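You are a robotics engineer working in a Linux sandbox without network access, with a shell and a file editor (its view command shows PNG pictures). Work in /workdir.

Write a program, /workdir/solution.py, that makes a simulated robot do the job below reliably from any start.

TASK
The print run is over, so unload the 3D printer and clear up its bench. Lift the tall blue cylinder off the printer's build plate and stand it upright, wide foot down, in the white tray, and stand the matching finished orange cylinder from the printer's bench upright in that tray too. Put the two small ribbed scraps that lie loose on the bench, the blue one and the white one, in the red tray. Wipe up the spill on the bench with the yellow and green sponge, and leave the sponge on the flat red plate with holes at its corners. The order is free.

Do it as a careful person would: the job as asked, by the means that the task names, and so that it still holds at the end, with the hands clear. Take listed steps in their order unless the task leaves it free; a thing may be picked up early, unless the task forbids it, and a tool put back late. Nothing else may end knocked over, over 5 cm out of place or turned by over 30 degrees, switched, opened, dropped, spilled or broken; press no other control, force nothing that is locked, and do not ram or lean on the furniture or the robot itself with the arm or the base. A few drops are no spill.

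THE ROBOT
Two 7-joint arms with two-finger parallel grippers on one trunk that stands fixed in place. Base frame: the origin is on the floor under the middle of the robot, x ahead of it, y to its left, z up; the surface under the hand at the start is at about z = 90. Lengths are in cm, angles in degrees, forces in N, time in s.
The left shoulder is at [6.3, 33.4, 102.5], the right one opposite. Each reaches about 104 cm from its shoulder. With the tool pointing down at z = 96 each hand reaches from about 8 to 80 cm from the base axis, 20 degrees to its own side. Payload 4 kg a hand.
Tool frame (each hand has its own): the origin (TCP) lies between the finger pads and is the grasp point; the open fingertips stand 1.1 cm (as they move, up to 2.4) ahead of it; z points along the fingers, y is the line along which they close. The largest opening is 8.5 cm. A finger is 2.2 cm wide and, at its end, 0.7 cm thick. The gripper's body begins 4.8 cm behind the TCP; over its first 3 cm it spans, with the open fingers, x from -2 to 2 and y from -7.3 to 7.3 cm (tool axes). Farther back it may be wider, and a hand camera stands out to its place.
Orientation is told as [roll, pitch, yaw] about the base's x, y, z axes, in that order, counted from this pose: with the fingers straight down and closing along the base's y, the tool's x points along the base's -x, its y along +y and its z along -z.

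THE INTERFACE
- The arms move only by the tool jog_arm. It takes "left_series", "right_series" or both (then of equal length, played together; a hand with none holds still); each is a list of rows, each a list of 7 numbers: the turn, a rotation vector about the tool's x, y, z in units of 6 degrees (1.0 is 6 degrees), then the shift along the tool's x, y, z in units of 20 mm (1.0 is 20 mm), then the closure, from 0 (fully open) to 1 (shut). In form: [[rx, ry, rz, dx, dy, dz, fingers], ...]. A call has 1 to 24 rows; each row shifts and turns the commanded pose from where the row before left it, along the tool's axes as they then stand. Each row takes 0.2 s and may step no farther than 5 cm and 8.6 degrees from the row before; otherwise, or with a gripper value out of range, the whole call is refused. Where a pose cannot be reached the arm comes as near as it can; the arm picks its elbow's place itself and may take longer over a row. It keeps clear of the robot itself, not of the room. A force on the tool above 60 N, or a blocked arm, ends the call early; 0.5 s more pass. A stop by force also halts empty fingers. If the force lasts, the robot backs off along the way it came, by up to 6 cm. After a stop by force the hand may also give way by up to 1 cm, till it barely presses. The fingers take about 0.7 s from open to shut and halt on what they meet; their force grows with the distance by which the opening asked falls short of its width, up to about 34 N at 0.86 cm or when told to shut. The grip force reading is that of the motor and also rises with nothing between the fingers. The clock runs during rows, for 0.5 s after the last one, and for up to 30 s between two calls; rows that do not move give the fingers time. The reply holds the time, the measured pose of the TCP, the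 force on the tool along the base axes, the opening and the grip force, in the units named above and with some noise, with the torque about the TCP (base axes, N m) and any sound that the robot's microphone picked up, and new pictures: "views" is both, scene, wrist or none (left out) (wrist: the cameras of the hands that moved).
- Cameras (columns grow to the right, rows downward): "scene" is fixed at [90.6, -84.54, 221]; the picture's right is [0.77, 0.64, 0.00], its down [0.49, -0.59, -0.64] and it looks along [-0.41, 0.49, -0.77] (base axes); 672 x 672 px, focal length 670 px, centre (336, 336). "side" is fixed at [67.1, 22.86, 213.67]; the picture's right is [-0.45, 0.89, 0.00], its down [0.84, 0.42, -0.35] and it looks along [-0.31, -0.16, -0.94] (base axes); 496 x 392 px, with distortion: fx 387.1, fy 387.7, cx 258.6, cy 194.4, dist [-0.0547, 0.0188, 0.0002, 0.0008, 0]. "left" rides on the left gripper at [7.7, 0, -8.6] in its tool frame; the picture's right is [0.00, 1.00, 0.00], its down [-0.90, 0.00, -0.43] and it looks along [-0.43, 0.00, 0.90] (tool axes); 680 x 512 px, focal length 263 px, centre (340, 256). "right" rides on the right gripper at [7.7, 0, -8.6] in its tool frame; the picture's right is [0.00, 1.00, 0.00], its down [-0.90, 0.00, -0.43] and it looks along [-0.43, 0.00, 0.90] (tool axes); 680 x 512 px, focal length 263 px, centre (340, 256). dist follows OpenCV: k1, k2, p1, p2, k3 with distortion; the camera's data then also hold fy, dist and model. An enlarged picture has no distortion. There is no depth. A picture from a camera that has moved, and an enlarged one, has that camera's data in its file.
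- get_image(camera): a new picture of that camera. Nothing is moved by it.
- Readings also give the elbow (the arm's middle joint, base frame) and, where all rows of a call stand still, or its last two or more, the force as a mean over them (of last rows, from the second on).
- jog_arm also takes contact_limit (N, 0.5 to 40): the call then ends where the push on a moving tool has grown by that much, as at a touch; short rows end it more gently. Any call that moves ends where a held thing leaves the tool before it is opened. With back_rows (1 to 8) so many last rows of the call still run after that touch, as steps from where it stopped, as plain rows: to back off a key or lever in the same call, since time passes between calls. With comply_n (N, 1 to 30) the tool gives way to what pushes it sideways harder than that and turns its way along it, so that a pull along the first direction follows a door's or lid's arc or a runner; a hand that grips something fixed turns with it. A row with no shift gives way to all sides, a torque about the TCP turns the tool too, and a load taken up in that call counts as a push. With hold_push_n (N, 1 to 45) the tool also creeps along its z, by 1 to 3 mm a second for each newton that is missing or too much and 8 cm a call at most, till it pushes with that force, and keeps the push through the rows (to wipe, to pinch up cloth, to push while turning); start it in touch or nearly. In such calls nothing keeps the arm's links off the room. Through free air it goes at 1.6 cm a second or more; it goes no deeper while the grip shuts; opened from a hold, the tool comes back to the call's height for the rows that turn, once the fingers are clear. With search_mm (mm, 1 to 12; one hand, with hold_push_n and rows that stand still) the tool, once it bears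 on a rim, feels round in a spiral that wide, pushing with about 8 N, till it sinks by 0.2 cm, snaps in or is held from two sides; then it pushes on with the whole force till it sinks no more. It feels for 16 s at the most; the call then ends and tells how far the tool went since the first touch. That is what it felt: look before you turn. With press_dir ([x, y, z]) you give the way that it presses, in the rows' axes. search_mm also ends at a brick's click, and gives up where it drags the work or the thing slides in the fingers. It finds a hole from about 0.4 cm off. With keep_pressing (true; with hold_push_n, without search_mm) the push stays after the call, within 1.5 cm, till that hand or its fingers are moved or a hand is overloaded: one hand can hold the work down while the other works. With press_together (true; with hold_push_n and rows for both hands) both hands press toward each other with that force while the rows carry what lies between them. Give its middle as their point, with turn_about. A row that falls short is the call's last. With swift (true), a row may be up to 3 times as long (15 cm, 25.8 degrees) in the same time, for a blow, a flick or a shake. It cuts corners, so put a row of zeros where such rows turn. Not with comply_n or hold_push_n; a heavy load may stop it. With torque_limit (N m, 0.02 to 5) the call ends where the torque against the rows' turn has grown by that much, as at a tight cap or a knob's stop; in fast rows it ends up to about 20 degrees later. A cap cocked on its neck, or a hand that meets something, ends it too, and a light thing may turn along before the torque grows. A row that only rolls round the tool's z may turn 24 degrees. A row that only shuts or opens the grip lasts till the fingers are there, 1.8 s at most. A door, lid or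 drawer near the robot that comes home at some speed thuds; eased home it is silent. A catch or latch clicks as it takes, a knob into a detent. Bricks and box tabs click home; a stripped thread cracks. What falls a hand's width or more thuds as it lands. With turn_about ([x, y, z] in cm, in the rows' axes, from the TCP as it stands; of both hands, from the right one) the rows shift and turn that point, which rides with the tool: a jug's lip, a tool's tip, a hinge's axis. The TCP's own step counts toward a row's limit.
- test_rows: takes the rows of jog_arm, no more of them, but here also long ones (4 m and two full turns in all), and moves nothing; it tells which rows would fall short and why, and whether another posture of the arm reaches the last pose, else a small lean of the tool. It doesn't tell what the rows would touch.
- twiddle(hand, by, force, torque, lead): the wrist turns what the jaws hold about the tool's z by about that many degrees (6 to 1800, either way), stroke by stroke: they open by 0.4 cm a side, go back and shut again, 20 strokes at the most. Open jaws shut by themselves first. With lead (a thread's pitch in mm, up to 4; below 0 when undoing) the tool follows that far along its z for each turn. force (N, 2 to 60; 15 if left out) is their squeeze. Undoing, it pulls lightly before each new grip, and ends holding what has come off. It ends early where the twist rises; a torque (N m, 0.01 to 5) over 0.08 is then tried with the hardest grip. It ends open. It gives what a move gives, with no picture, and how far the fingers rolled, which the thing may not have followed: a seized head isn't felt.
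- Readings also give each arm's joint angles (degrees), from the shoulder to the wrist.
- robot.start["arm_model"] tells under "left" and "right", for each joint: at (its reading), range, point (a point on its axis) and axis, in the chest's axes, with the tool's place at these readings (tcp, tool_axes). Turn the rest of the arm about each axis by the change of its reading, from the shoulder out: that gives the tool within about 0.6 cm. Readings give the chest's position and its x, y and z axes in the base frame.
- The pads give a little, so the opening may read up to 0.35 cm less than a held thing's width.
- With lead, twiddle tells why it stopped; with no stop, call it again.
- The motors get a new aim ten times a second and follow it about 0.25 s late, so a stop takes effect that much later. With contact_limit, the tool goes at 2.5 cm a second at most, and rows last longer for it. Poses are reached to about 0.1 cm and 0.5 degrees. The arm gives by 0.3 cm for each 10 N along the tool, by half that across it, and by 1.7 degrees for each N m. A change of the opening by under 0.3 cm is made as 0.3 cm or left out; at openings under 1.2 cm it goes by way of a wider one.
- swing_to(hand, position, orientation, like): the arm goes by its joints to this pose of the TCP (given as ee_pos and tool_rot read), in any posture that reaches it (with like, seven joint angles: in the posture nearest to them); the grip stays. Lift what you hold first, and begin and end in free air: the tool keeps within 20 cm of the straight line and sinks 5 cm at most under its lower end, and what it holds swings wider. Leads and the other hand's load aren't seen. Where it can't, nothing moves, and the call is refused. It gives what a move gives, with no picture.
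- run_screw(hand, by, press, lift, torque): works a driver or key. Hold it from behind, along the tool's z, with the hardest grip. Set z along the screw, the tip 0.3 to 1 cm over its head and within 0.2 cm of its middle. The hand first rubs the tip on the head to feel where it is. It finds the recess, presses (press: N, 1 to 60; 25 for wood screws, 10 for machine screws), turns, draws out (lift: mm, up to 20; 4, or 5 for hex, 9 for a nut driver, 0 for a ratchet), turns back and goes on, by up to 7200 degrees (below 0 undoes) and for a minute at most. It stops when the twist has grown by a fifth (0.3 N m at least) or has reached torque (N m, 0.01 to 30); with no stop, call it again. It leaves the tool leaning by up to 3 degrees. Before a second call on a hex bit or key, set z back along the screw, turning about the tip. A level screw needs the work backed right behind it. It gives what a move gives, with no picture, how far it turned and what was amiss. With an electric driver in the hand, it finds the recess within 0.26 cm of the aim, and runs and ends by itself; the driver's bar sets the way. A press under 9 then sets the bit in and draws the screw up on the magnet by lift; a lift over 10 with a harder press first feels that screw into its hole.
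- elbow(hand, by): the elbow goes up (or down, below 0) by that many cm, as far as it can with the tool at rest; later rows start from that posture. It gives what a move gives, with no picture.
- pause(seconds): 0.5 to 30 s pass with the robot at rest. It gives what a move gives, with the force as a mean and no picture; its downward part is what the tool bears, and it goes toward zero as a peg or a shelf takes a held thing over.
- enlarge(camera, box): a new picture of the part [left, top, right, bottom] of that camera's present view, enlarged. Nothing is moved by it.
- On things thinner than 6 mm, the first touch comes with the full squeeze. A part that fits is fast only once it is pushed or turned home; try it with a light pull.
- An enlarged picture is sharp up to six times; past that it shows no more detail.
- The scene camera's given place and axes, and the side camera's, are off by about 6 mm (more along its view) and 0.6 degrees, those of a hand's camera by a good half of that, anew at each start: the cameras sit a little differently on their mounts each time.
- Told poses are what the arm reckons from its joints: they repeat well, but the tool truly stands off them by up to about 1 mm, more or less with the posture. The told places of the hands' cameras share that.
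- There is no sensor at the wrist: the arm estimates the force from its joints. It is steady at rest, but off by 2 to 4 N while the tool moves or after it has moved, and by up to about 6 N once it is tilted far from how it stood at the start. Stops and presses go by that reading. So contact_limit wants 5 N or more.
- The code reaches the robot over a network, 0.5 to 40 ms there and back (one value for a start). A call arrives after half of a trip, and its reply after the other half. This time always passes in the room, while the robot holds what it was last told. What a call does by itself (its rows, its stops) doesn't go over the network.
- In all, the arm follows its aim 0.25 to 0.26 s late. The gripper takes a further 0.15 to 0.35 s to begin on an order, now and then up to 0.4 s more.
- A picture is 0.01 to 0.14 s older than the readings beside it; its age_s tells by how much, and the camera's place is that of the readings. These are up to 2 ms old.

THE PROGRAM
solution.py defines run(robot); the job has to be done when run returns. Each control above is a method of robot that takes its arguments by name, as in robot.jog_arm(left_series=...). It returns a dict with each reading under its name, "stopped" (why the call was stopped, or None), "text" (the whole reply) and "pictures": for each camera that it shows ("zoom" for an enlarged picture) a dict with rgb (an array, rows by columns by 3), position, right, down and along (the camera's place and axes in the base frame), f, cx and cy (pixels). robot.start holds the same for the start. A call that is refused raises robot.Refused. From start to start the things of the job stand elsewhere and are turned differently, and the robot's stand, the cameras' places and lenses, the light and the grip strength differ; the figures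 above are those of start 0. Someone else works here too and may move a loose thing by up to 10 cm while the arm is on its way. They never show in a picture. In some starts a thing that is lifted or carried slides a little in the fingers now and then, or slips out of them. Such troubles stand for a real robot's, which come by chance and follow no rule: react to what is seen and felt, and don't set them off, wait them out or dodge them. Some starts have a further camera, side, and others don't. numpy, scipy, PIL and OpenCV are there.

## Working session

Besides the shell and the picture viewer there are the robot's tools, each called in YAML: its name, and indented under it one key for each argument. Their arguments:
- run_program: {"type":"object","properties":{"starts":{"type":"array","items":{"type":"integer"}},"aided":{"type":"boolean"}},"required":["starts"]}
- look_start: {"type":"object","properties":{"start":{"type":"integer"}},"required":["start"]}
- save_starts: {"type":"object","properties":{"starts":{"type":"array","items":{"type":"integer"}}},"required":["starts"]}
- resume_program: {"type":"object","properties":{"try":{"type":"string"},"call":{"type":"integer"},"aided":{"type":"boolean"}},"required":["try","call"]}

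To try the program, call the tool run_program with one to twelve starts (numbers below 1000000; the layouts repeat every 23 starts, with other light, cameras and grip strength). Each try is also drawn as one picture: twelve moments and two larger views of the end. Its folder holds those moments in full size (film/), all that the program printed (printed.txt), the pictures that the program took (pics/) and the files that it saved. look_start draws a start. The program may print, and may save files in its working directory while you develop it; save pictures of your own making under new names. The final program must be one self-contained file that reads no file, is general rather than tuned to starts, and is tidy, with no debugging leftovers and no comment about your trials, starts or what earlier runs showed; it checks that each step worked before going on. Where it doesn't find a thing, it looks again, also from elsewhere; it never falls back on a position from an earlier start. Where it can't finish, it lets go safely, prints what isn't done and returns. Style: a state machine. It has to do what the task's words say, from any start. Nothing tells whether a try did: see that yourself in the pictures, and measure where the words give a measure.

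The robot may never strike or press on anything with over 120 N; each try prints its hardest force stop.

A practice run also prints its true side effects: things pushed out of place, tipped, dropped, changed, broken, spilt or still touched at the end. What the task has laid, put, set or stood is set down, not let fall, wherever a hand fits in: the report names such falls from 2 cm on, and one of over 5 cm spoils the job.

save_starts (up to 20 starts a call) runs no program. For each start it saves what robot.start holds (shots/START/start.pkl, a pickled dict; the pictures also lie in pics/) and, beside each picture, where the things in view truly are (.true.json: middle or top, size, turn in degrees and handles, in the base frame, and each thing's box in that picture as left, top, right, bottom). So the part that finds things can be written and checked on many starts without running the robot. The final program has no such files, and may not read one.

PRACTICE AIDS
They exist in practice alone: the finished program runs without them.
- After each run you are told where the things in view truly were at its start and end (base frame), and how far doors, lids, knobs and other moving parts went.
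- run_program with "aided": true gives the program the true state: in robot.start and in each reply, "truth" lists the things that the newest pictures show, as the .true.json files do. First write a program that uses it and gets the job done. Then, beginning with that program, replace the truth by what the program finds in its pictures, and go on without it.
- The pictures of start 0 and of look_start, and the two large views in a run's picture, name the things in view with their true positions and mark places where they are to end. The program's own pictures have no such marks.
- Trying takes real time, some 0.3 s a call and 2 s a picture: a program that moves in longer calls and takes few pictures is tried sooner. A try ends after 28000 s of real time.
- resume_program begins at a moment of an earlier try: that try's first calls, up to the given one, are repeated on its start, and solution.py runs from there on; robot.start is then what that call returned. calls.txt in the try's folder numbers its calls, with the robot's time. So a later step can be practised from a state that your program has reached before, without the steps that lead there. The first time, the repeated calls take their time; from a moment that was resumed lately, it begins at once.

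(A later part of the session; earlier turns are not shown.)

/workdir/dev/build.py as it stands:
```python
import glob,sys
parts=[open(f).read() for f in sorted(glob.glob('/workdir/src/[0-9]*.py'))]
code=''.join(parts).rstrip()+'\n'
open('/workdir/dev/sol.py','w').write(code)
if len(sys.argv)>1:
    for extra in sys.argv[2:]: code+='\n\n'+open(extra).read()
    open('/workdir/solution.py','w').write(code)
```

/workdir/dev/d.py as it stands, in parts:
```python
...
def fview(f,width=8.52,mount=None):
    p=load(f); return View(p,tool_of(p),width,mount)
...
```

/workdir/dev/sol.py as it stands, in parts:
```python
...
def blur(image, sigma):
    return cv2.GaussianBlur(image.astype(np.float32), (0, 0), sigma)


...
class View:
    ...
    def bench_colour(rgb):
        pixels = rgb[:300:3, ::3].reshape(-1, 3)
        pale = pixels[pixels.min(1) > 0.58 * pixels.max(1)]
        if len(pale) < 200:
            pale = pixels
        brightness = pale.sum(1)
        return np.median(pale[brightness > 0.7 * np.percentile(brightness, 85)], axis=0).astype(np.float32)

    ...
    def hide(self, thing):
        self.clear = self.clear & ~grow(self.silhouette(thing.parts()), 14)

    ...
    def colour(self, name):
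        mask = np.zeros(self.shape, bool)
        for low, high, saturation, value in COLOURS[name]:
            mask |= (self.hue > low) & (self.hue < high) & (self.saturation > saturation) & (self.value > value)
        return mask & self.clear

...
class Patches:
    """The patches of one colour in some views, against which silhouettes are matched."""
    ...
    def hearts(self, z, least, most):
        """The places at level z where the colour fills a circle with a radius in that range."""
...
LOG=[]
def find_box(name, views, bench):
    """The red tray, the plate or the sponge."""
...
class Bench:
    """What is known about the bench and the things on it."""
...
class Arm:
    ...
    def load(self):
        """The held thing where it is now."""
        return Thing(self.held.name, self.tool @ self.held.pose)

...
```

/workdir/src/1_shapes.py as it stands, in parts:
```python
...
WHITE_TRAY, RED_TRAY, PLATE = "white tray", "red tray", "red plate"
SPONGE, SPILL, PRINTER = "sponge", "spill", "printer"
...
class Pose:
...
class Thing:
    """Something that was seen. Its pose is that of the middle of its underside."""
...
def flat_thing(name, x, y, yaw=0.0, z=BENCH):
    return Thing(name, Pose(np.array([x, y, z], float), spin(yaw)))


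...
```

```bash
cd /workdir/runs/009_start4 && cut -c1-230 log.txt | head -170
```

```text
== SURVEY None call 0 cpu 0
 look 003_right [ 35. -14. 125. 326.   0.   0.] w 8.52
 look 006_right [ 33. -45. 125. 338.   0.  -0.] w 8.52
 look 009_right [ 30. -58. 125. 321.  -0.   0.] w 8.52
  mount [-0.33  0.38  0.34] -0.17
 look 012_left [ 35.  14. 125.  34.   0.   0.] w 8.52
 look 015_left [ 33.  45. 125.  21.  -0.  -0.] w 8.52
 look 018_left [ 30.  58. 125.  38.   0.  -0.] w 8.52
  mount [ 0.55 -0.06  0.15] 0.03
  find printer [88.53 12.5   0.  ] yaw 0 | [([2.55, 1.88, 0.  , 0.  ])]
 look 021_right [ 57. -15. 122. 329.  40.   0.] w 8.52
  find printer [88.19 12.6   0.  ] yaw 0 | [([2.62, 2.08, 1.  , 1.  ])]
  find red tray [53.01 14.6  90.  ] yaw 95 | [(0.91)]
  find sponge [31.5 32.9 90. ] yaw 152 | [(0.94)]
  find red plate [39.75 51.62 90.  ] yaw 74 | [(0.95)]
  find white tray [ 46.83 -11.58  90.  ] yaw 176 | [(np.float32(0.095), (1.0), (1.0), ([14, 14, 14, 14]))]
  find blue cylinder None | [0]
  find orange cylinder [ 43.32 -27.67  90.  ] yaw 0 | [(0.87)]
  find spill [34.31 17.37 90.  ] yaw 0 area 46.2 | []
  find blue scrap [63.44 23.78 90.  ] yaw 45 area 4.0 | [[((2.3), ([63., 24.]), 4.2), ((2.4), ([63., 24.]), 4.4), ((2.5), ([63., 24.]), 4.0)]]
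  find white scrap [ 29.75 -17.66  90.  ] yaw 122 area 4.8 | [[((2.9), ([ 30., -18.]), 4.8), ((1.6), ([ 64., -35.]), 2.6), ((2.9), ([ 29., -18.]), 4.8)]]
  clutter [([62.0, 37.0], [1.2, 1.2]), ([60.0, -28.0], [2.8, 1.5]), ([61.0, 70.0], [4.3, 5.4])]
== CHOOSE None call 21 cpu 3
== FIND white scrap call 21 cpu 3
 look 026_left [ 54.  18. 116.  98.   0.   0.] w 8.52
  find sponge [31.6  33.09 90.  ] yaw 151 | [(0.92)]
  find red tray [53.1  14.87 90.  ] yaw 94 | [(0.91)]
  litter [([56.6, 20.4], [0.8, 1.1]), ([55.7, 18.6], [0.7, 0.6]), ([49.5, 14.3], [1.4, 1.8])]
 look 031_right [ 33. -19. 110. 312.  -0.   0.] w 8.52
  find red tray None | [0]
  find white tray [ 46.91 -11.58  90.  ] yaw 176 | [(np.float32(0.078), (0.82), (1.0), ([14, 11, 14,  7]))]
  find orange cylinder [ 43.32 -27.54  90.  ] yaw 0 | [(0.85)]
  find white scrap [ 29.64 -17.52  90.  ] yaw 137 area 4.9 | [[((3.3), ([ 30., -18.]), 4.9)]]
== REACH white scrap call 31 cpu 3
  fingers 4.12 4.13
  grasp right [ 29.62 -17.53  92.58 105.71   0.     0.  ] open 4.12 room 1.32 0.1s
== GRIP white scrap call 35 cpu 3
 look 036_right [ 30. -18. 100. 106.  -0.   0.] w 4.13
  find white scrap [ 29.94 -17.77  90.  ] yaw 114 area 3.9 | [[((3.3), ([ 30., -18.]), 3.9)]]
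  feel left 0.03 [ 29.95 -17.77  92.57]
  fingers 0 1.51
== CARRY white scrap call 42 cpu 3
  place (array([ 53.83,  13.76,  93.63, 129.94,  15.  ,  -0.  ]), np.float64(1.36)) 0.3s
 look 045_right [ 54.  14. 100. 130.  15.  -0.] w 1.39
  find red tray None | [0]
 look 048_right [ 41.  10. 114. 143.  14.   5.] w 1.39
  find sponge [31.46 33.34 90.  ] yaw 152 | [(0.94)]
  find red plate [39.74 52.2  90.  ] yaw 75 | [(0.97)]
  find white tray [ 46.89 -11.05  90.  ] yaw 176 | [(np.float32(0.071), (0.75), (1.0), ([14, 14,  0, 14]))]
  find orange cylinder [ 43.25 -27.48  90.  ] yaw 0 | [(0.91)]
  find red tray [53.04 15.02 90.  ] yaw 95 | [(0.91)]
  litter [([49.3, 14.0], [1.6, 1.4]), ([56.2, 20.2], [1.1, 1.1])]
== CARRY white scrap call 48 cpu 4
  place (array([ 53.71,  14.94,  93.63, 151.15,  14.1 ,   5.13]), np.float64(1.43)) 0.2s
 look 051_right [ 54.  15. 100. 151.  14.   5.] w 1.39
  find red tray None | [0]
 look 054_right [ 41.  11. 114. 143.  14.   5.] w 1.39
  find sponge [31.46 33.31 90.  ] yaw 152 | [(0.94)]
  find red plate [39.67 52.21 90.  ] yaw 75 | [(0.98)]
  find white tray [ 46.88 -11.06  90.  ] yaw 176 | [(np.float32(0.072), (0.75), (1.0), ([14, 14,  0, 14]))]
  find orange cylinder [ 43.28 -27.47  90.  ] yaw 0 | [(0.92)]
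  find red tray [53.02 15.02 90.  ] yaw 95 | [(0.91)]
  litter [([49.3, 14.3], [1.3, 1.7]), ([56.2, 20.2], [0.9, 1.3])]
== CARRY white scrap call 54 cpu 5
  place (array([ 53.69,  14.93,  93.63, 151.14,  14.1 ,   5.13]), np.float64(1.76)) 0.2s
 look 057_right [ 54.  15. 100. 151.  14.   5.] w 1.39
  find red tray None | [0]
 look 060_right [ 41.  10. 114. 144.  14.   5.] w 1.39
  find sponge [31.45 33.28 90.  ] yaw 153 | [(0.95)]
  find red plate [39.68 52.2  90.  ] yaw 75 | [(0.98)]
  find white tray [ 46.88 -11.07  90.  ] yaw 176 | [(np.float32(0.072), (0.75), (1.0), ([14, 14,  0, 14]))]
  find orange cylinder [ 43.24 -27.52  90.  ] yaw 0 | [(0.91)]
  find red tray [53.05 15.   90.  ] yaw 95 | [(0.91)]
  litter [([49.4, 14.1], [1.3, 1.7]), ([56.3, 19.7], [1.2, 1.5])]
== CARRY white scrap call 60 cpu 6
  place (array([ 53.72,  14.9 ,  93.63, 151.17,  14.1 ,   5.13]), np.float64(0.85)) 0.2s
 look 063_right [ 54.  15. 100. 151.  14.   5.] w 1.39
  find red tray None | [0]
 look 066_right [ 41.  10. 114. 144.  14.   5.] w 1.39
  find sponge [31.43 33.29 90.  ] yaw 152 | [(0.94)]
  find red plate [39.68 52.17 90.  ] yaw 75 | [(0.98)]
  find white tray [ 46.83 -11.03  90.  ] yaw 176 | [(np.float32(0.07), (0.75), (1.0), ([14, 14,  0, 14]))]
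  find orange cylinder [ 43.17 -27.52  90.  ] yaw 0 | [(0.91)]
  find red tray [52.96 15.01 90.  ] yaw 95 | [(0.91)]
  litter [([49.3, 14.0], [1.5, 1.3]), ([56.0, 20.2], [1.2, 1.1])]
== CARRY white scrap call 66 cpu 6
  place (array([ 53.63,  14.91,  93.63, 151.11,  14.1 ,   5.13]), np.float64(1.33)) 0.2s
 look 069_right [ 54.  15. 100. 151.  14.   5.] w 1.39
  find red tray None | [0]
 look 072_right [ 41.  11. 114. 143.  14.   5.] w 1.39
  find sponge [31.48 33.32 90.  ] yaw 153 | [(0.95)]
  find red plate [39.68 52.22 90.  ] yaw 74 | [(0.98)]
  find white tray [ 46.86 -11.07  90.  ] yaw 175 | [(np.float32(0.07), (0.75), (1.0), ([14, 14,  0, 14]))]
  find orange cylinder [ 43.22 -27.51  90.  ] yaw 0 | [(0.91)]
  find red tray [53.02 15.02 90.  ] yaw 94 | [(0.91)]
  litter [([49.4, 14.1], [1.3, 1.7]), ([55.9, 20.0], [1.1, 1.4])]
== CARRY white scrap call 72 cpu 7
  place (array([ 53.69,  14.92,  93.63, 151.15,  14.1 ,   5.13]), np.float64(1.14)) 0.2s
 look 075_right [ 54.  15. 100. 151.  14.   5.] w 1.39
  find red tray None | [0]
 look 078_right [ 41.  11. 114. 143.  14.   5.] w 1.39
  find sponge [31.45 33.29 90.  ] yaw 152 | [(0.95)]
  find red plate [39.68 52.19 90.  ] yaw 75 | [(0.97)]
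  find white tray [ 46.88 -11.07  90.  ] yaw 176 | [(np.float32(0.071), (0.75), (1.0), ([14, 14,  0, 14]))]
  find orange cylinder [ 43.23 -27.49  90.  ] yaw 0 | [(0.91)]
  find red tray [53.04 14.96 90.  ] yaw 95 | [(0.91)]
  litter [([49.4, 14.1], [1.3, 1.6]), ([56.0, 20.1], [1.2, 1.1])]
== CARRY white scrap call 78 cpu 8
  place (array([ 53.71,  14.87,  93.63, 151.19,  14.1 ,   5.13]), np.float64(1.29)) 0.2s
 look 081_right [ 54.  15. 100. 151.  14.   5.] w 1.39
  find red tray None | [0]
 look 084_right [ 41.  10. 114. 143.  14.   5.] w 1.39
  find sponge [31.45 33.29 90.  ] yaw 152 | [(0.95)]
  find red plate [39.72 52.2  90.  ] yaw 74 | [(0.98)]
  find white tray [ 46.82 -11.1   90.  ] yaw 176 | [(np.float32(0.07), (0.75), (1.0), ([14, 14,  0, 14]))]
  find orange cylinder [ 43.24 -27.46  90.  ] yaw 0 | [(0.91)]
  find red tray [53.04 15.01 90.  ] yaw 95 | [(0.91)]
  litter [([49.4, 14.1], [1.3, 1.7]), ([56.0, 20.1], [1.0, 1.2])]
== CARRY white scrap call 84 cpu 8
  place (array([ 53.71,  14.92,  93.63, 151.16,  14.1 ,   5.13]), np.float64(1.37)) 0.2s
 look 087_right [ 54.  15. 100. 151.  14.   5.] w 1.39
  find red tray None | [0]
 look 090_right [ 41.  11. 114. 143.  14.   5.] w 1.39
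  find sponge [31.51 33.26 90.  ] yaw 153 | [(0.95)]
  find red plate [39.75 52.15 90.  ] yaw 75 | [(0.97)]
  find white tray [ 46.92 -11.08  90.  ] yaw 176 | [(np.float32(0.071), (0.75), (1.0), ([14, 14,  0, 14]))]
  find orange cylinder [ 43.29 -27.56  90.  ] yaw 0 | [(0.92)]
  find red tray [53.05 14.99 90.  ] yaw 95 | [(0.91)]
  litter [([49.4, 14.1], [1.7, 1.3]), ([56.0, 19.9], [1.1, 1.3])]
== CARRY white scrap call 90 cpu 9
  place (array([ 53.72,  14.9 ,  93.63, 151.18,  14.1 ,   5.13]), np.float64(1.03)) 0.2s
 look 093_right [ 54.  15. 100. 151.  14.   5.] w 1.39
  find red tray None | [0]
 look 096_right [ 41.  11. 114. 143.  14.   5.] w 1.39
  find sponge [31.5  33.15 90.  ] yaw 152 | [(0.95)]
  find red plate [39.7  51.96 90.  ] yaw 75 | [(0.97)]
  find white tray [ 46.78 -11.17  90.  ] yaw 176 | [(np.float32(0.074), (0.75), (1.0), ([14, 14,  0, 14]))]
  find orange cylinder [ 43.24 -27.61  90.  ] yaw 0 | [(0.92)]
  find red tray [52.96 14.92 90.  ] yaw 95 | [(0.91)]
  litter [([49.3, 14.2], [1.3, 1.7]), ([56.0, 20.0], [1.0, 1.2])]
== CARRY white scrap call 96 cpu 10
  place (array([ 53.63,  14.83,  93.63, 151.16,  14.1 ,   5.13]), np.float64(1.39)) 0.2s
 look 099_right [ 54.  15. 100. 152.  14.   5.] w 1.39
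  find red tray None | [0]
 look 102_right [ 41.  11. 114. 143.  14.   5.] w 1.39
  find sponge [31.49 33.3  90.  ] yaw 153 | [(0.95)]
  find red plate [39.69 52.19 90.  ] yaw 75 | [(0.98)]
  find white tray [ 46.92 -11.05  90.  ] yaw 176 | [(np.float32(0.071), (0.75), (1.0), ([14, 14,  0, 14]))]
  find orange cylinder [ 43.23 -27.48  90.  ] yaw 0 | [(0.91)]
  find red tray [53.05 15.01 90.  ] yaw 95 | [(0.91)]
  litter [([49.3, 13.9], [1.5, 1.3]), ([56.5, 19.9], [1.1, 1.6])]
== CARRY white scrap call 102 cpu 10
  place (array([ 53.72,  14.91,  93.63, 151.17,  14.1 ,   5.13]), np.float64(1.63)) 0.2s
 look 105_right [ 54.  15. 100. 151.  14.   5.] w 1.39
  find red tray None | [0]
 look 108_right [ 41.  10. 114. 143.  14.   5.] w 1.39
  find sponge [31.46 33.29 90.  ] yaw 152 | [(0.95)]
  find red plate [39.68 52.19 90.  ] yaw 75 | [(0.98)]
  find white tray [ 46.9 -11.1  90. ] yaw 176 | [(np.float32(0.071), (0.75), (1.0), ([14, 14,  0, 14]))]
  find orange cylinder [ 43.28 -27.56  90.  ] yaw 0 | [(0.92)]
  find red tray [53.05 15.01 90.  ] yaw 95 | [(0.91)]
  litter [([49.4, 14.1], [1.3, 1.6]), ([55.9, 19.7], [1.3, 1.5])]
== CARRY white scrap call 108 cpu 11
  place (array([ 53.81,  14.75,  93.63, 173.87,  11.49,   9.64]), np.float64(1.1)) 0.2s
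 look 111_right [ 54.  15. 100. 173.  11.   9.] w 1.39
  find red tray None | [0]
 look 114_right [ 43.   7. 114. 172.  11.  10.] w 1.39
  find sponge [31.43 33.28 90.  ] yaw 152 | [(0.95)]
  find red plate None | [(0.0)]
  find white tray [ 46.91 -11.12  90.  ] yaw 176 | [(np.float32(0.052), (0.52), (1.0), ([ 6,  9,  0, 14]))]
```

View /workdir/runs/009_start4/film.png

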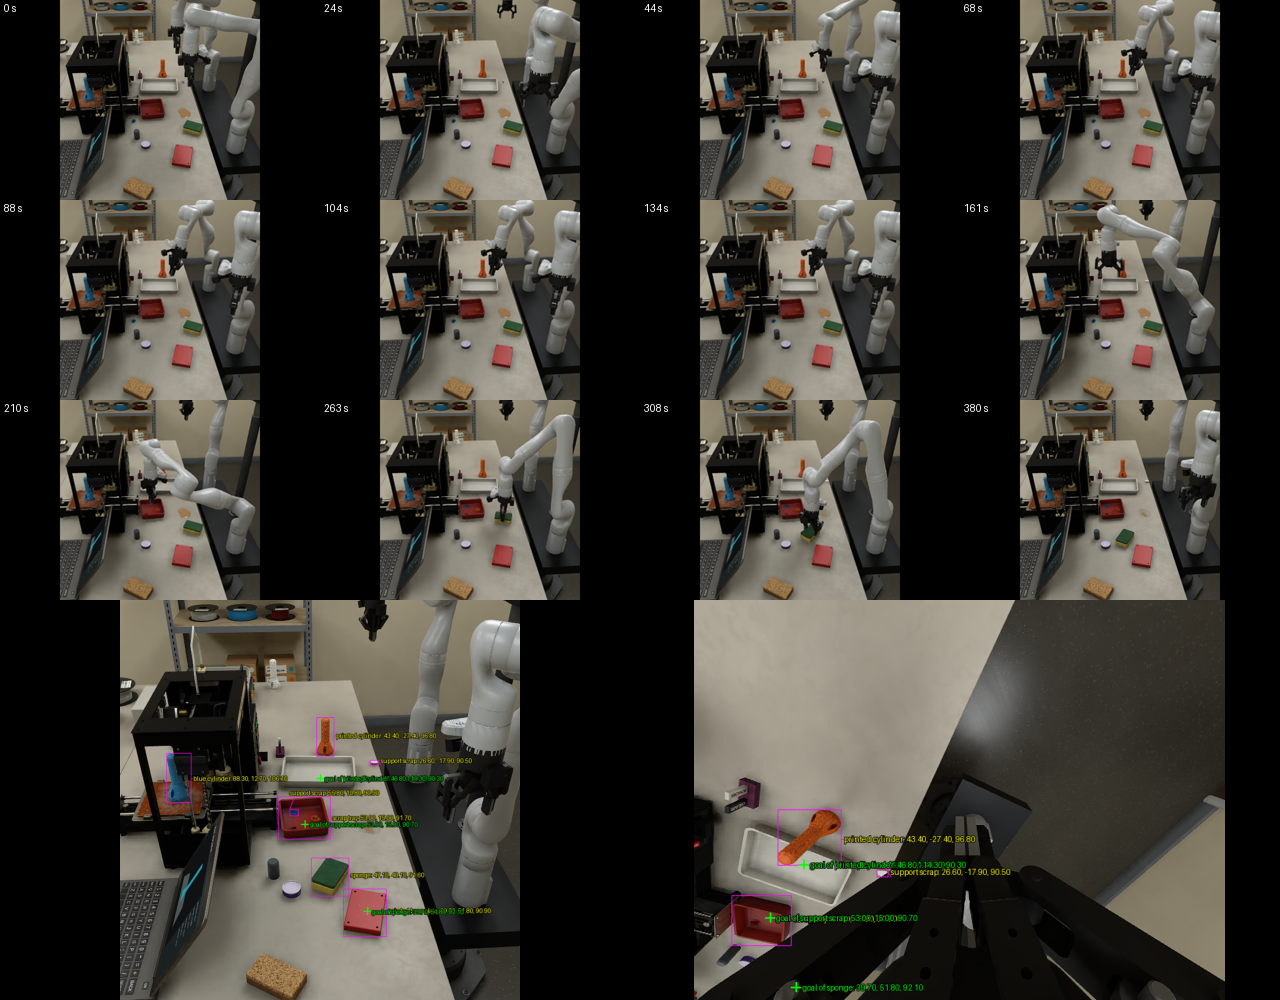

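```bash
cd /workdir/runs/009_start4 && cut -c1-210 log.txt | sed -n '215,400p' | grep -v "find \(sponge\|red plate\|white tray\|orange\)" | head -150
```

```text
== CARRY white scrap call 138 cpu 14
  place (array([ 53.67,  14.89,  93.63, 151.15,  14.1 ,   5.13]), np.float64(1.74)) 0.2s
 look 141_right [ 54.  15. 100. 151.  14.   5.] w 1.39
  find red tray None | [0]
 look 144_right [ 41.  10. 114. 143.  14.   5.] w 1.39
  find red tray [53.05 14.98 90.  ] yaw 95 | [(0.91)]
  litter [([49.3, 14.0], [1.6, 1.4]), ([56.1, 19.6], [1.1, 1.6])]
== CARRY white scrap call 144 cpu 15
  place (array([ 53.82,  14.72,  93.63, 173.89,  11.49,   9.64]), np.float64(1.17)) 0.2s
 look 147_right [ 54.  15. 100. 173.  12.   9.] w 1.39
  find red tray None | [0]
  stop stopped in row 8 (right hand): the held thing left the tool; the commanded pose is now the measured one [ 43.17   6.69 114.18] w 0.0
!! SETBACK stopped in row 8 (right hand): the held thing left the tool; the commanded pose is now the measured one
== RECOVER white scrap call 149 cpu 15
== CHOOSE white scrap call 150 cpu 15
== FIND blue scrap call 150 cpu 15
 look 156_left [ 54.  18. 116.  98.   0.   0.] w 8.52
  find red tray [53.09 14.87 90.  ] yaw 95 | [(0.91)]
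  litter [([56.3, 19.6], [1.7, 1.2]), ([49.6, 14.4], [1.5, 1.8]), ([49.7, 10.1], [0.8, 0.6])]
 look 159_left [ 57.  29. 108. 138.  11. -10.] w 8.52
  find red tray [53.18 15.18 90.  ] yaw 94 | [(0.96)]
  find blue scrap [63.63 24.24 90.  ] yaw 50 area 4.0 | [[((3.0), ([64., 24.]), 4.0)]]
== REACH blue scrap call 159 cpu 16
  fingers 4.58 4.63
  grasp left [ 63.39  24.38  92.72 336.56   8.66  -5.  ] open 4.58 room 0.59 1.9s
== GRIP blue scrap call 163 cpu 18
 look 164_left [ 62.  25. 100. 336.   9.  -5.] w 4.63
  find blue scrap [63.31 24.23 90.  ] yaw 52 area 4.6 | [[((3.6), ([63., 24.]), 4.6)]]
  feel left 0.06 [63.06 24.33 92.67]
  fingers 0 1.8
== CARRY blue scrap call 170 cpu 18
  place (array([54.52, 13.82, 93.57, 41.85,  0.  ,  0.  ]), np.float64(1.12)) 0.2s
 look 175_left [ 55.  14. 100.  42.   0.   0.] w 1.8
  find red tray None | [0]
 look 178_left [ 52.  22. 117. 113.   0.  -0.] w 1.8
  find red tray [53.17 14.95 90.  ] yaw 94 | [(0.91)]
  litter [([49.5, 18.6], [0.6, 0.7]), ([56.4, 19.7], [1.8, 1.2]), ([49.6, 14.3], [1.4, 1.9]), ([49.9, 9.7], [0.7, 0.8])]
== CARRY blue scrap call 178 cpu 18
  place (array([53.21, 16.2 , 93.57, 39.87,  0.  ,  0.  ]), np.float64(0.88)) 0.0s
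 look 181_left [ 53.  16. 100.  40.  -0.   0.] w 1.8
  find red tray None | [0]
 look 184_left [ 52.  22. 117. 114.   0.   0.] w 1.8
  find red tray [53.15 14.91 90.  ] yaw 94 | [(0.91)]
  litter [([56.4, 19.7], [1.7, 1.1]), ([49.6, 14.4], [1.4, 1.7]), ([49.7, 9.7], [0.7, 0.8])]
== CARRY blue scrap call 184 cpu 19
  place (array([53.19, 16.16, 93.57, 39.92,  0.  ,  0.  ]), np.float64(0.87)) 0.0s
 look 187_left [ 53.  16. 100.  40.  -0.  -0.] w 1.8
  find red tray None | [0]
 look 190_left [ 52.  22. 117. 114.   0.   0.] w 1.8
  find red tray [53.16 14.92 90.  ] yaw 94 | [(0.91)]
  litter [([49.6, 18.7], [0.4, 0.6]), ([56.6, 19.5], [1.8, 1.0]), ([49.7, 14.3], [1.5, 1.8]), ([49.9, 9.8], [0.7, 0.7])]
== CARRY blue scrap call 190 cpu 19
  place (array([54.58, 13.87, 93.57, 41.78,  0.  ,  0.  ]), np.float64(1.34)) 0.2s
 look 193_left [ 55.  14. 100.  42.  -0.  -0.] w 1.8
  find red tray None | [0]
  stop stopped in row 6 (left hand): the held thing left the tool; the commanded pose is now the measured one [ 53.64  16.56 105.79] w 0.0
!! SETBACK stopped in row 6 (left hand): the held thing left the tool; the commanded pose is now the measured one
== RECOVER blue scrap call 195 cpu 19
== CHOOSE blue scrap call 196 cpu 19
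== FIND blue scrap call 196 cpu 19
 look 199_left [ 54.  18. 117.  98.   0.   0.] w 0.0
  find red tray [53.1  14.87 90.  ] yaw 94 | [(0.89)]
  litter [([56.5, 20.3], [1.1, 0.8]), ([55.9, 18.5], [0.5, 1.1]), ([49.5, 14.3], [1.4, 1.8]), ([56.4, 10.8], [2.1, 1.4]), ([49.6, 10.2], [0.6, 0.7])]
 look 202_left [ 54.  20. 110.  95.  -0.  -0.] w 0.0
  find red tray [53.09 14.92 90.  ] yaw 95 | [(0.89)]
  find blue scrap [55.74 10.73 90.38] yaw 170 area 3.9 | [[((3.0), ([56., 11.]), 3.9)]]
 look 205_left [ 56.  14. 110. 101.   0.   0.] w 0.0
  find red tray [53.09 14.9  90.  ] yaw 94 | [(0.89)]
  find blue scrap [55.77 10.68 90.38] yaw 170 area 3.7 | [[((2.9), ([56., 11.]), 3.7)]]
== CHOOSE blue scrap call 205 cpu 20
== FIND sponge call 205 cpu 20
 look 208_left [ 35.  21. 112. 103.   0.  -0.] w 0.0
  find red tray [52.93 14.83 90.  ] yaw 94 | [(0.87)]
  find spill [33.69 17.77 90.  ] yaw 0 area 46.4 | []
 look 211_left [ 37.  54. 114. 106.  -0.  -0.] w 0.0
 look 214_left [ 30.  36. 113. 113.   0.   0.] w 0.0
== REACH sponge call 214 cpu 21
  fingers 8.5 8.52
  grasp left [ 31.59  33.01  93.   152.39   0.     0.  ] open 8.5 room 3.0 0.0s
== GRIP sponge call 217 cpu 21
 look 218_left [ 32.  33. 102. 152.  -0.   0.] w 8.52
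  feel left 0.08 [31.63 33.12 93.03]
  fingers 4.9 5.04
 look 225_left [ 31.  33. 102. 152.   0.  -0.] w 4.99
  in hand (array([ 0.13, -0.  ,  0.29]), array([ 0., -0.,  0.])) [0.83 0.88]
== WIPE sponge call 225 cpu 21
  stop stopped in row 12 (left hand): the force on the tool changed by as much as was asked; the commanded pose now lies on the row's line, as far along as the tool got [35.67 24.22 93.21] w 5.04
!! SETBACK stopped in row 12 (left hand): the force on the tool changed by as much as was asked; the commanded pose now lies on the row's line, as far along as the tool got
== RECOVER sponge call 229 cpu 21
 look 231_left [ 36.  24.  93. 183.   1.   0.] w 5.04
  in hand (array([ 0.07,  0.  , -0.44]), array([-0.,  0., -0.])) [0.81 0.86]
== WIPE sponge call 232 cpu 21
  stop stopped in row 9 (left hand): the force on the tool changed by as much as was asked; the commanded pose now lies on the row's line, as far along as the tool got [35.57 24.34 93.19] w 5.04
!! SETBACK stopped in row 9 (left hand): the force on the tool changed by as much as was asked; the commanded pose now lies on the row's line, as far along as the tool got
== RECOVER sponge call 236 cpu 22
 look 238_left [ 36.  24.  93. 183.   0.   0.] w 5.04
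  in hand (array([-0.02, -0.  ,  0.01]), array([-0.,  0., -0.])) [0.86 0.86]
== WIPE sponge call 239 cpu 22
  stop stopped in row 9 (left hand): the force on the tool changed by as much as was asked; the commanded pose now lies on the row's line, as far along as the tool got [35.64 24.29 93.2 ] w 5.04
!! SETBACK stopped in row 9 (left hand): the force on the tool changed by as much as was asked; the commanded pose now lies on the row's line, as far along as the tool got
== RECOVER sponge call 243 cpu 22
 look 245_left [ 36.  24.  93. 183.   0.   0.] w 5.04
  in hand (array([-0.02, -0.  ,  0.01]), array([-0.,  0., -0.])) [0.86 0.86]
== WIPE sponge call 246 cpu 22
  stop stopped in row 10 (left hand): the force on the tool changed by as much as was asked; the commanded pose now lies on the row's line, as far along as the tool got [35.67 24.29 93.13] w 5.04
!! SETBACK stopped in row 10 (left hand): the force on the tool changed by as much as was asked; the commanded pose now lies on the row's line, as far along as the tool got
== RECOVER sponge call 250 cpu 23
 look 252_left [ 36.  24.  93. 182.  -0.   0.] w 5.04
  in hand (array([ 0.03,  0.  , -0.06]), array([ 0., -0.,  0.])) [0.85 0.86]
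== WIPE sponge call 253 cpu 23
  stop stopped in row 8 (left hand): the force on the tool changed by as much as was asked; the commanded pose now lies on the row's line, as far along as the tool got [35.64 24.26 93.21] w 5.04
!! SETBACK stopped in row 8 (left hand): the force on the tool changed by as much as was asked; the commanded pose now lies on the row's line, as far along as the tool got
== RECOVER sponge call 257 cpu 23
 look 259_left [ 36.  24.  93. 182.  -0.   0.] w 5.04
  in hand (array([-0.04, -0.  ,  0.11]), array([ 0., -0.,  0.])) [0.85 0.86]
== WIPE sponge call 260 cpu 23
  stop stopped in row 9 (left hand): the force on the tool changed by as much as was asked; the commanded pose now lies on the row's line, as far along as the tool got [35.65 24.3  93.25] w 5.04
!! SETBACK stopped in row 9 (left hand): the force on the tool changed by as much as was asked; the commanded pose now lies on the row's line, as far along as the tool got
== RECOVER sponge call 264 cpu 23
 look 266_left [ 36.  24.  93. 183.   0.   0.] w 5.04
  in hand (array([ 0.06, -0.  , -0.02]), array([ 0., -0.,  0.])) [0.85 0.86]
== CARRY sponge call 267 cpu 23
  place False 0.0s
  place (array([44.07, 37.09, 93.06, 41.9 ,  0.06, -0.39]), np.float64(3.0)) 0.1s
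== SET_DOWN sponge call 270 cpu 24
  feel left 0.03 [44.08 37.07 94.27]
  stop stopped in row 13 (left hand): the force on the tool changed by as much as was asked; the commanded pose now lies on the row's line, as far along as the tool got [44.1  37.07 93.21] w 5.04
!! SETBACK stopped in row 13 (left hand): the force on the tool changed by as much as was asked; the commanded pose now lies on the row's line, as far along as the tool got
== RECOVER sponge call 272 cpu 24
 look 274_left [44. 37. 93. 42.  0. -0.] w 5.04
  in hand (array([0.07, 0.  , 0.02]), array([ 0., -1.,  0.])) [0.94 0.95]
== CARRY sponge call 275 cpu 24
  place False 0.0s
  place (array([47.13, 40.15, 93.07, 37.84, -0.37, -0.86]), np.float64(1.72)) 0.0s
== SET_DOWN sponge call 277 cpu 24
  feel left 0.03 [47.12 40.13 94.29]
  stop stopped in row 13 (left hand): the force on the tool changed by as much as was asked; the commanded pose now lies on the row's line, as far along as the tool got [47.21 40.07 93.2 ] w 5.04
!! SETBACK stopped in row 13 (left hand): the force on the tool changed by as much as was asked; the commanded pose now lies on the row's line, as far along as the tool got
== RECOVER sponge call 279 cpu 24
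 look 281_left [47. 40. 93. 38. -0. -1.] w 5.04
  in hand (array([-0.03,  0.  , -0.05]), array([ 0., -0.,  0.])) [0.95 0.96]
== CARRY sponge call 282 cpu 24
  place False 0.0s
  place (array([47.11, 40.13, 93.02, 37.77, -0.5 , -1.02]), np.float64(1.71)) 0.1s
== SET_DOWN sponge call 284 cpu 24
  feel left 0.07 [47.1  40.13 94.15]
  stop stopped in row 13 (left hand): the force on the tool changed by as much as was asked; the commanded pose now lies on the row's line, as far along as the tool got [47.13 40.15 93.2 ] w 5.04
!! SETBACK stopped in row 13 (left hand): the force on the tool changed by as much as was asked; the commanded pose now lies on the row's line, as far along as the tool got
== RECOVER sponge call 286 cpu 24
 look 288_left [47. 40. 93. 38. -0. -1.] w 5.04
```

```bash
cd /workdir/runs/009_start4 && cat ../../dev/tile.py; ls pics | head -20; grep -n "" calls.txt | sed -n '40,50p;145,152p' | cut -c1-200; python3 - <<'E'
from PIL import Image
import numpy as np
fs=['045_right','048_right','102_right','144_right','147_right','175_left','190_left','193_left']
ims=[]
for f in fs:
    a=np.array(Image.open(f'pics/{f}.png').convert('RGB')).astype(float)
    a=255*(a/255)**0.7
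    ims.append(Image.fromarray(a.astype('uint8')).crop((290,250,390,350)).resize((300,300),Image.LANCZOS))
W=Image.new('RGB',(1200,600))
for i,m in enumerate(ims): W.paste(m,(i%4*300,i//4*300))
W.save('/tmp/a.png')
E
```

```text
import sys,cv2,numpy as np
out=sys.argv[1]; n=int(sys.argv[2]); g=float(sys.argv[3]); k=float(sys.argv[4]); fs=sys.argv[5:]
ims=[cv2.imread(f) for f in fs]
ims=[cv2.resize(i,None,fx=k,fy=k,interpolation=cv2.INTER_AREA if k<1 else cv2.INTER_CUBIC) for i in ims]
H=max(i.shape[0] for i in ims); W=max(i.shape[1] for i in ims)
o=[]
for f,i in zip(fs,ims):
    c=np.zeros((H,W,3),'uint8'); c[:i.shape[0],:i.shape[1]]=(255*(i/255.)**g).astype('uint8')
    cv2.putText(c,f.split('/')[-1][:-4],(5,15),0,.5,(0,255,255),1); o.append(c)
while len(o)%n: o.append(np.zeros_like(o[0]))
cv2.imwrite(out,np.vstack([np.hstack(o[i:i+n]) for i in range(0,len(o),n)]))
000_left.json
000_left.png
000_right.json
000_right.png
000_scene.json
000_scene.png
000_side.json
000_side.png
003_right.json
003_right.png
006_right.json
006_right.png
010_right.json
010_right.png
013_left.json
013_left.png
016_left.json
016_left.png
020_left.json
020_left.png
40:40 53.3 s jog_arm
41:41 54.8 s jog_arm
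42:42 55.9 s pause
43:43 56.2 s test_rows
44:44 60.1 s jog_arm
45:45 60.1 s get_image
46:46 60.2 s test_rows
47:47 62.4 s jog_arm
48:48 62.4 s get_image
49:49 63.1 s test_rows
50:50 65.2 s jog_arm
145:145 144.9 s test_rows
146:146 147.0 s jog_arm
147:147 147.1 s get_image
148:148 147.2 s test_rows
149:149 149.3 s jog_arm
150:150 150.4 s pause
151:151 150.5 s test_rows
152:152 155.8 s jog_armTraceback (most recent call last):
  File "<stdin>", line 6, in <module>
    fp = builtins.open(filename, "rb")
FileNotFoundError: [Errno 2] No such file or directory: 'pics/045_right.png'
```

View /tmp/a.png

```text
The path /tmp/a.png does not exist. Please provide a valid path.
```

```bash
cd /workdir/runs/009_start4 && ls pics | grep png | tr '\n' ' '; sed -n 1,25p calls.txt | cut -c1-120
```

```text
000_left.png 000_right.png 000_scene.png 000_side.png 003_right.png 006_right.png 010_right.png 013_left.png 016_left.png 020_left.png 024_right.png 030_left.png 036_right.png 043_right.png 054_right.png 058_right.png 061_right.png 065_right.png 068_right.png 072_right.png 075_right.png 079_right.png 082_right.png 086_right.png 089_right.png 093_right.png 096_right.png 100_right.png 103_right.png 107_right.png 110_right.png 113_right.png 117_right.png 120_right.png 124_right.png 127_right.png 130_right.png 134_right.png 137_right.png 140_right.png 144_right.png 147_right.png 150_right.png 154_right.png 157_right.png 160_right.png 164_right.png 167_right.png 170_right.png 181_left.png 184_left.png 190_left.png 203_left.png 206_left.png 210_left.png 213_left.png 216_left.png 220_left.png 223_left.png 229_left.png 232_left.png 235_left.png 239_left.png 242_left.png 245_left.png 249_left.png 257_left.png 264_left.png 271_left.png 279_left.png 286_left.png 294_left.png 301_left.png 310_left.png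 317_left.png 325_left.png 332_left.png 340_left.png 347_left.png 355_left.png 1 0.1 s test_rows
2 1.3 s jog_arm
3 1.3 s get_image
4 1.4 s test_rows
5 4.5 s jog_arm
6 4.5 s get_image
7 4.6 s test_rows
8 6.9 s jog_arm
9 6.9 s get_image
10 7.0 s test_rows
11 8.6 s jog_arm
12 8.6 s get_image
13 8.7 s test_rows
14 11.8 s jog_arm
15 11.8 s get_image
16 11.9 s test_rows
17 13.8 s jog_arm
18 13.9 s get_image
19 14.0 s test_rows
20 18.1 s jog_arm
21 18.1 s get_image
22 19.9 s test_rows
23 24.3 s jog_arm
24 24.3 s test_rows
25 27.8 s jog_arm
```

```bash
cd /workdir && cat > dev/pic.py <<'E'
"""pic.py RUN [-crop l,t,r,b] [-k scale] [-n cols] call numbers... -> /tmp/a.png"""
import sys,glob,pickle,cv2,numpy as np
a=sys.argv[1:]; run=glob.glob(f'/workdir/runs/{a.pop(0)}*')[0]
crop=None;k=0.75;n=3;g=0.8
while a and a[0].startswith('-'):
    o=a.pop(0);v=a.pop(0)
    if o=='-crop':crop=list(map(int,v.split(',')))
    if o=='-k':k=float(v)
    if o=='-n':n=int(v)
    if o=='-g':g=float(v)
V=pickle.load(open(run+'/views.pkl','rb'))['views']
fs=sorted((f for f in glob.glob(run+'/pics/*.png') if not f.split('/')[-1].startswith('000')),key=lambda f:int(f.split('/')[-1].split('_')[0]))
m={v['n']:f for v,f in zip(V,fs)}
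o=[]
for c in a:
    i=cv2.imread(m[int(c)])
    if crop:i=i[crop[1]:crop[3],crop[0]:crop[2]]
    i=cv2.resize(i,None,fx=k,fy=k,interpolation=cv2.INTER_AREA if k<1 else cv2.INTER_CUBIC)
    i=(255*(i/255.)**g).astype('uint8'); cv2.putText(i,c,(5,15),0,.5,(0,255,255),1); o.append(i)
n=min(n,len(o))
while len(o)%n:o.append(np.zeros_like(o[0]))
cv2.imwrite('/tmp/a.png',np.vstack([np.hstack(o[i:i+n]) for i in range(0,len(o),n)]))
E
python3 dev/pic.py 009 -crop 290,260,390,360 -k 3 -n 4 -g 0.7 45 48 102 144 147 175 190 193
```

```text
(no output)
```

View /tmp/a.png

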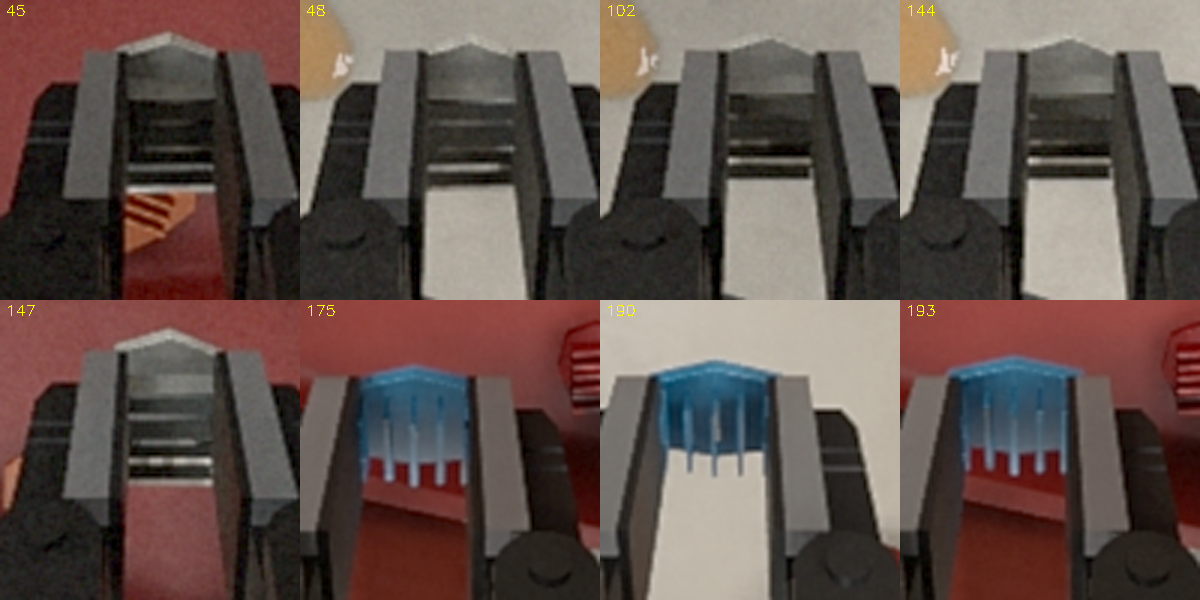

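```bash
cd /workdir && python3 dev/pic.py 009 -crop 280,180,400,300 -k 4 -n 2 -g 0.9 36 164 && cp /tmp/a.png /tmp/b.png && python3 dev/pic.py 009 -k 0.9 -n 2 45 175
```

```text
(no output)
```

View /tmp/b.png

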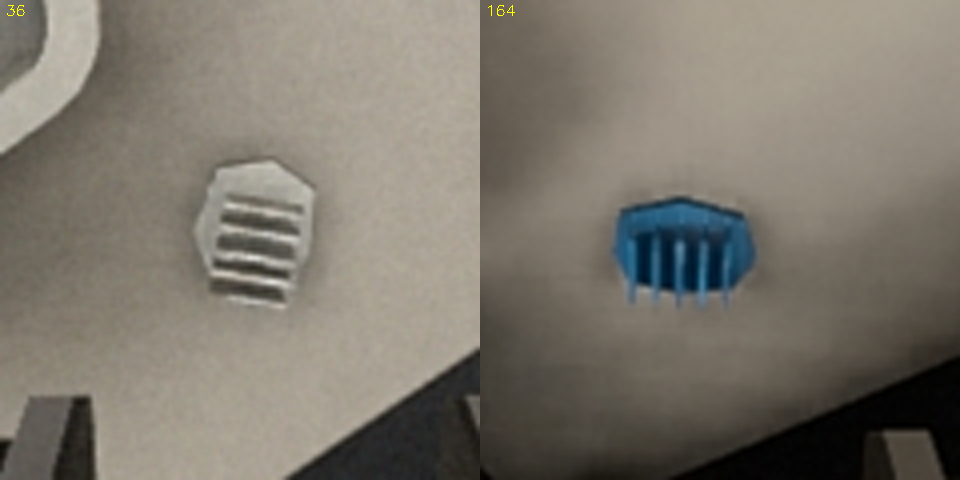

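View /tmp/a.png

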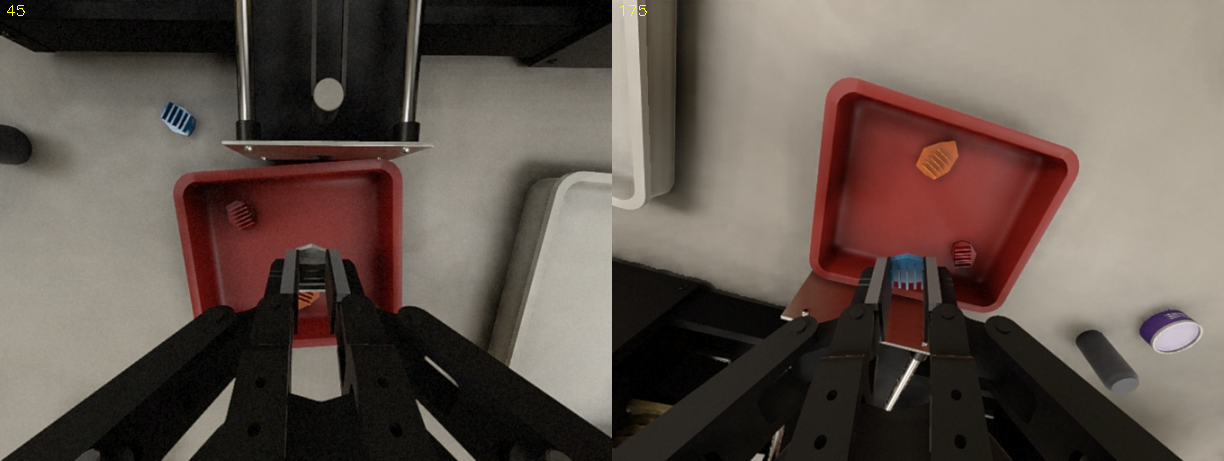

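```bash
cd /workdir && cat dev/d.py && cat > dev/r.py <<'E'
"""replay views of a run: from r import *; R=Run('009'); v=R.view(175)"""
from d import *
import glob,pickle
class Run:
    def __init__(s,name):
        s.dir=glob.glob(f'/workdir/runs/{name}*')[0]
        V=pickle.load(open(s.dir+'/views.pkl','rb'))['views']
        fs=sorted((f for f in glob.glob(s.dir+'/pics/*.png') if not f.split('/')[-1].startswith('000')),key=lambda f:int(f.split('/')[-1].split('_')[0]))
        s.info={v['n']:dict(v,file=f) for v,f in zip(V,fs)}
        s.mounts={v['hand']:v['mount'] for v in V if v['mount'] is not None}
        s.t={int(l.split()[0]):float(l.split()[1]) for l in open(s.dir+'/calls.txt') if l.split()[0].isdigit()}
    def view(s,n):
        i=s.info[n]; v=fview(i['file'],i['width'],Pose(*s.mounts[i['hand']]))
        v.held=None if i['held'] is None else Thing(i['held'][0],v.tool@Pose(*i['held'][1:]))
        return v
E
cat > dev/t2.py <<'E'
from r import *
R=Run('009')
for hand,rng in (('right',range(45,148)),('left',range(175,194))):
  ref=None
  for n,i in R.info.items():
    if n in rng and i['hand']==hand:
        im=cv2.imread(i['file']).astype(np.float32).mean(2)
        col=im[262:335,335:345].mean(1)
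        g=np.abs(np.diff(col))
        if hand=='right':
            seg=col[45:58]; k=seg.argmax(); w=np.maximum(seg-seg.min(),0)**4
            print(n,R.t[n],round(262+45+(w*np.arange(len(seg))).sum()/w.sum(),2),end=' | ')
        else:
            c=cv2.imread(i['file']).astype(np.float32)[262:335,335:345].mean(1); b=c[:,0]-c[:,2]
            print(n,R.t[n],262+np.argmax(b>10),end=' | ')
  print()
v=R.view(175)
print(v.bench_colour(blur(cv2.imread(R.info[175]['file'])[...,::-1],.6)))
cv2.imwrite('/tmp/a.png',v.colour('red').astype('uint8')*255)
P=Patches([v],'red'); print(list(P.hearts(93.5,0,30)))
E
python3 dev/t2.py
```

```text
import sys,pickle,json,glob,time; sys.path.insert(0,'/workdir/dev')
exec(open('/workdir/dev/build.py').read().split('if len')[0])
from sol import *
import sol
from u import load
np.set_printoptions(precision=2,suppress=True,linewidth=170)
TRUTH=pickle.load(open('/workdir/dev/truth.pkl','rb'))
_s,_c=np.sin(np.radians(25.53)),np.cos(np.radians(25.53))
CAM=Pose(np.array([7.7,0,-8.6]),np.column_stack([[0,1,0],[-_c,0,-_s],[-_s,0,_c]]))
def tool_of(p):
    A=np.column_stack([p['right'],p['down'],p['along']]); R=A@CAM.axes.T
    return Pose(np.array(p['position'])-R@CAM.origin,R)
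def fview(f,width=8.52,mount=None):
    p=load(f); return View(p,tool_of(p),width,mount)
def sviews(i):
    s=pickle.load(open(f'/workdir/shots/{i}/start.pkl','rb')); out=[]
    for h in ('left','right'):
        R=Rotation.from_euler('xyz',s[h+'_tool_rot'],degrees=True).as_matrix()@FINGERS_DOWN
        v=View(s['pictures'][h],Pose(np.array(s[h+'_ee_pos']),R),s[h+'_width']); out.append(v)
    return out
TN={BLUE_CYLINDER:'blue cylinder',ORANGE_CYLINDER:'printed cylinder',WHITE_TRAY:'finished parts tray',RED_TRAY:'scrap tray',PLATE:'printed base plate',SPONGE:'sponge',BLUE_SCRAP:'blue scrap',WHITE_SCRAP:'white scrap'}
def err(t,lay):
    T=TRUTH[lay%23][TN[t.name]]; e=t.pose.origin[:2]-T['centre'][:2]
    y=T.get('yaw')
    if t.name==SPONGE:
        c=np.array(T['corners']); y=bearing(c[1]-c[0]) if np.linalg.norm((c[1]-c[0])[:2])>7.5 else bearing(c[2]-c[1])
    return np.r_[e,0 if t.name in CYLINDERS else (t.yaw-y+90)%180-90]
class B:
    def __init__(s,l): s.t={}; s.p=TRUTH[l%23]['blue cylinder']['centre']
    def known(s,*n): return [s.t[k] for k in n if s.t.get(k)]
    def in_work_area(s,p): return (p[...,0]<s.p[0]-19)&(p[...,0]>8)
    def floor_at(s,p,n): return 99.3 if np.abs(p[:2]-s.p[:2]).max()<8 else 90.
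def cal_sviews(i):
    vs=sviews(i)
    for v in vs:
        e=mount_error([v])
        if np.abs(e.origin).max()<1.0: v.correct(e)
    return vs
45 60.1 315.36 | 48 62.4 315.46 | 51 65.2 314.7 | 54 67.5 315.4 | 57 70.4 314.79 | 60 72.7 315.43 | 63 75.5 314.77 | 66 77.8 315.43 | 69 80.6 314.88 | 72 82.9 313.11 | 75 85.7 310.99 | 78 88.0 313.12 | 81 90.9 311.02 | 84 93.2 313.17 | 87 96.0 310.98 | 90 98.4 313.08 | 93 101.2 310.98 | 96 103.5 313.08 | 99 106.3 311.0 | 102 108.6 313.13 | 105 111.3 310.89 | 108 113.6 313.25 | 111 116.4 312.51 | 114 118.7 308.4 | 117 121.5 311.09 | 120 123.8 313.47 | 123 126.6 312.55 | 126 128.9 309.07 | 129 131.7 311.13 | 132 133.9 313.15 | 135 136.8 312.57 | 138 139.0 309.43 | 141 142.0 311.05 | 144 144.2 313.29 | 147 147.1 312.55 | 
175 201.2 285 | 178 205.3 284 | 181 209.6 285 | 184 213.7 282 | 187 218.2 282 | 190 222.3 282 | 193 226.7 281 | 
[157.42 146.81 130.97]
[array([63.19, 16.67, 93.5 ]), array([50.24, 13.97, 93.5 ])]
```

```bash
cd /workdir && cat > dev/t2.py <<'E'
from r import *
R=Run('009')
b=Bench(); b.things[PRINTER]=flat_thing(PRINTER,88.2,12.6,0,0)
for n in (175,45):
    v=R.view(n); v.hide(v.held)
    P=Patches([v],'red'); print([list(P.hearts(93.5,l,30)) for l in (0,3,4.5)])
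    print(find_box(RED_TRAY,[v],b),LOG)
    cv2.imwrite(f'/tmp/m{n}.png',v.colour('red').astype('uint8')*180+v.clear.astype('uint8')*60)
cv2.imwrite('/tmp/a.png',np.hstack([cv2.imread('/tmp/m175.png'),cv2.imread('/tmp/m45.png')]))
E
python3 dev/t2.py
```

```text
[[array([63.19, 16.67, 93.5 ]), array([49.83, 14.74, 93.5 ])], [array([49.83, 14.74, 93.5 ])], []]
None [0]
[[array([47.67, 13.51, 93.5 ]), array([55.91, 19.47, 93.5 ]), array([60.97, 18.64, 93.5 ])], [array([55.91, 19.47, 93.5 ])], []]
None [0, 0]
```

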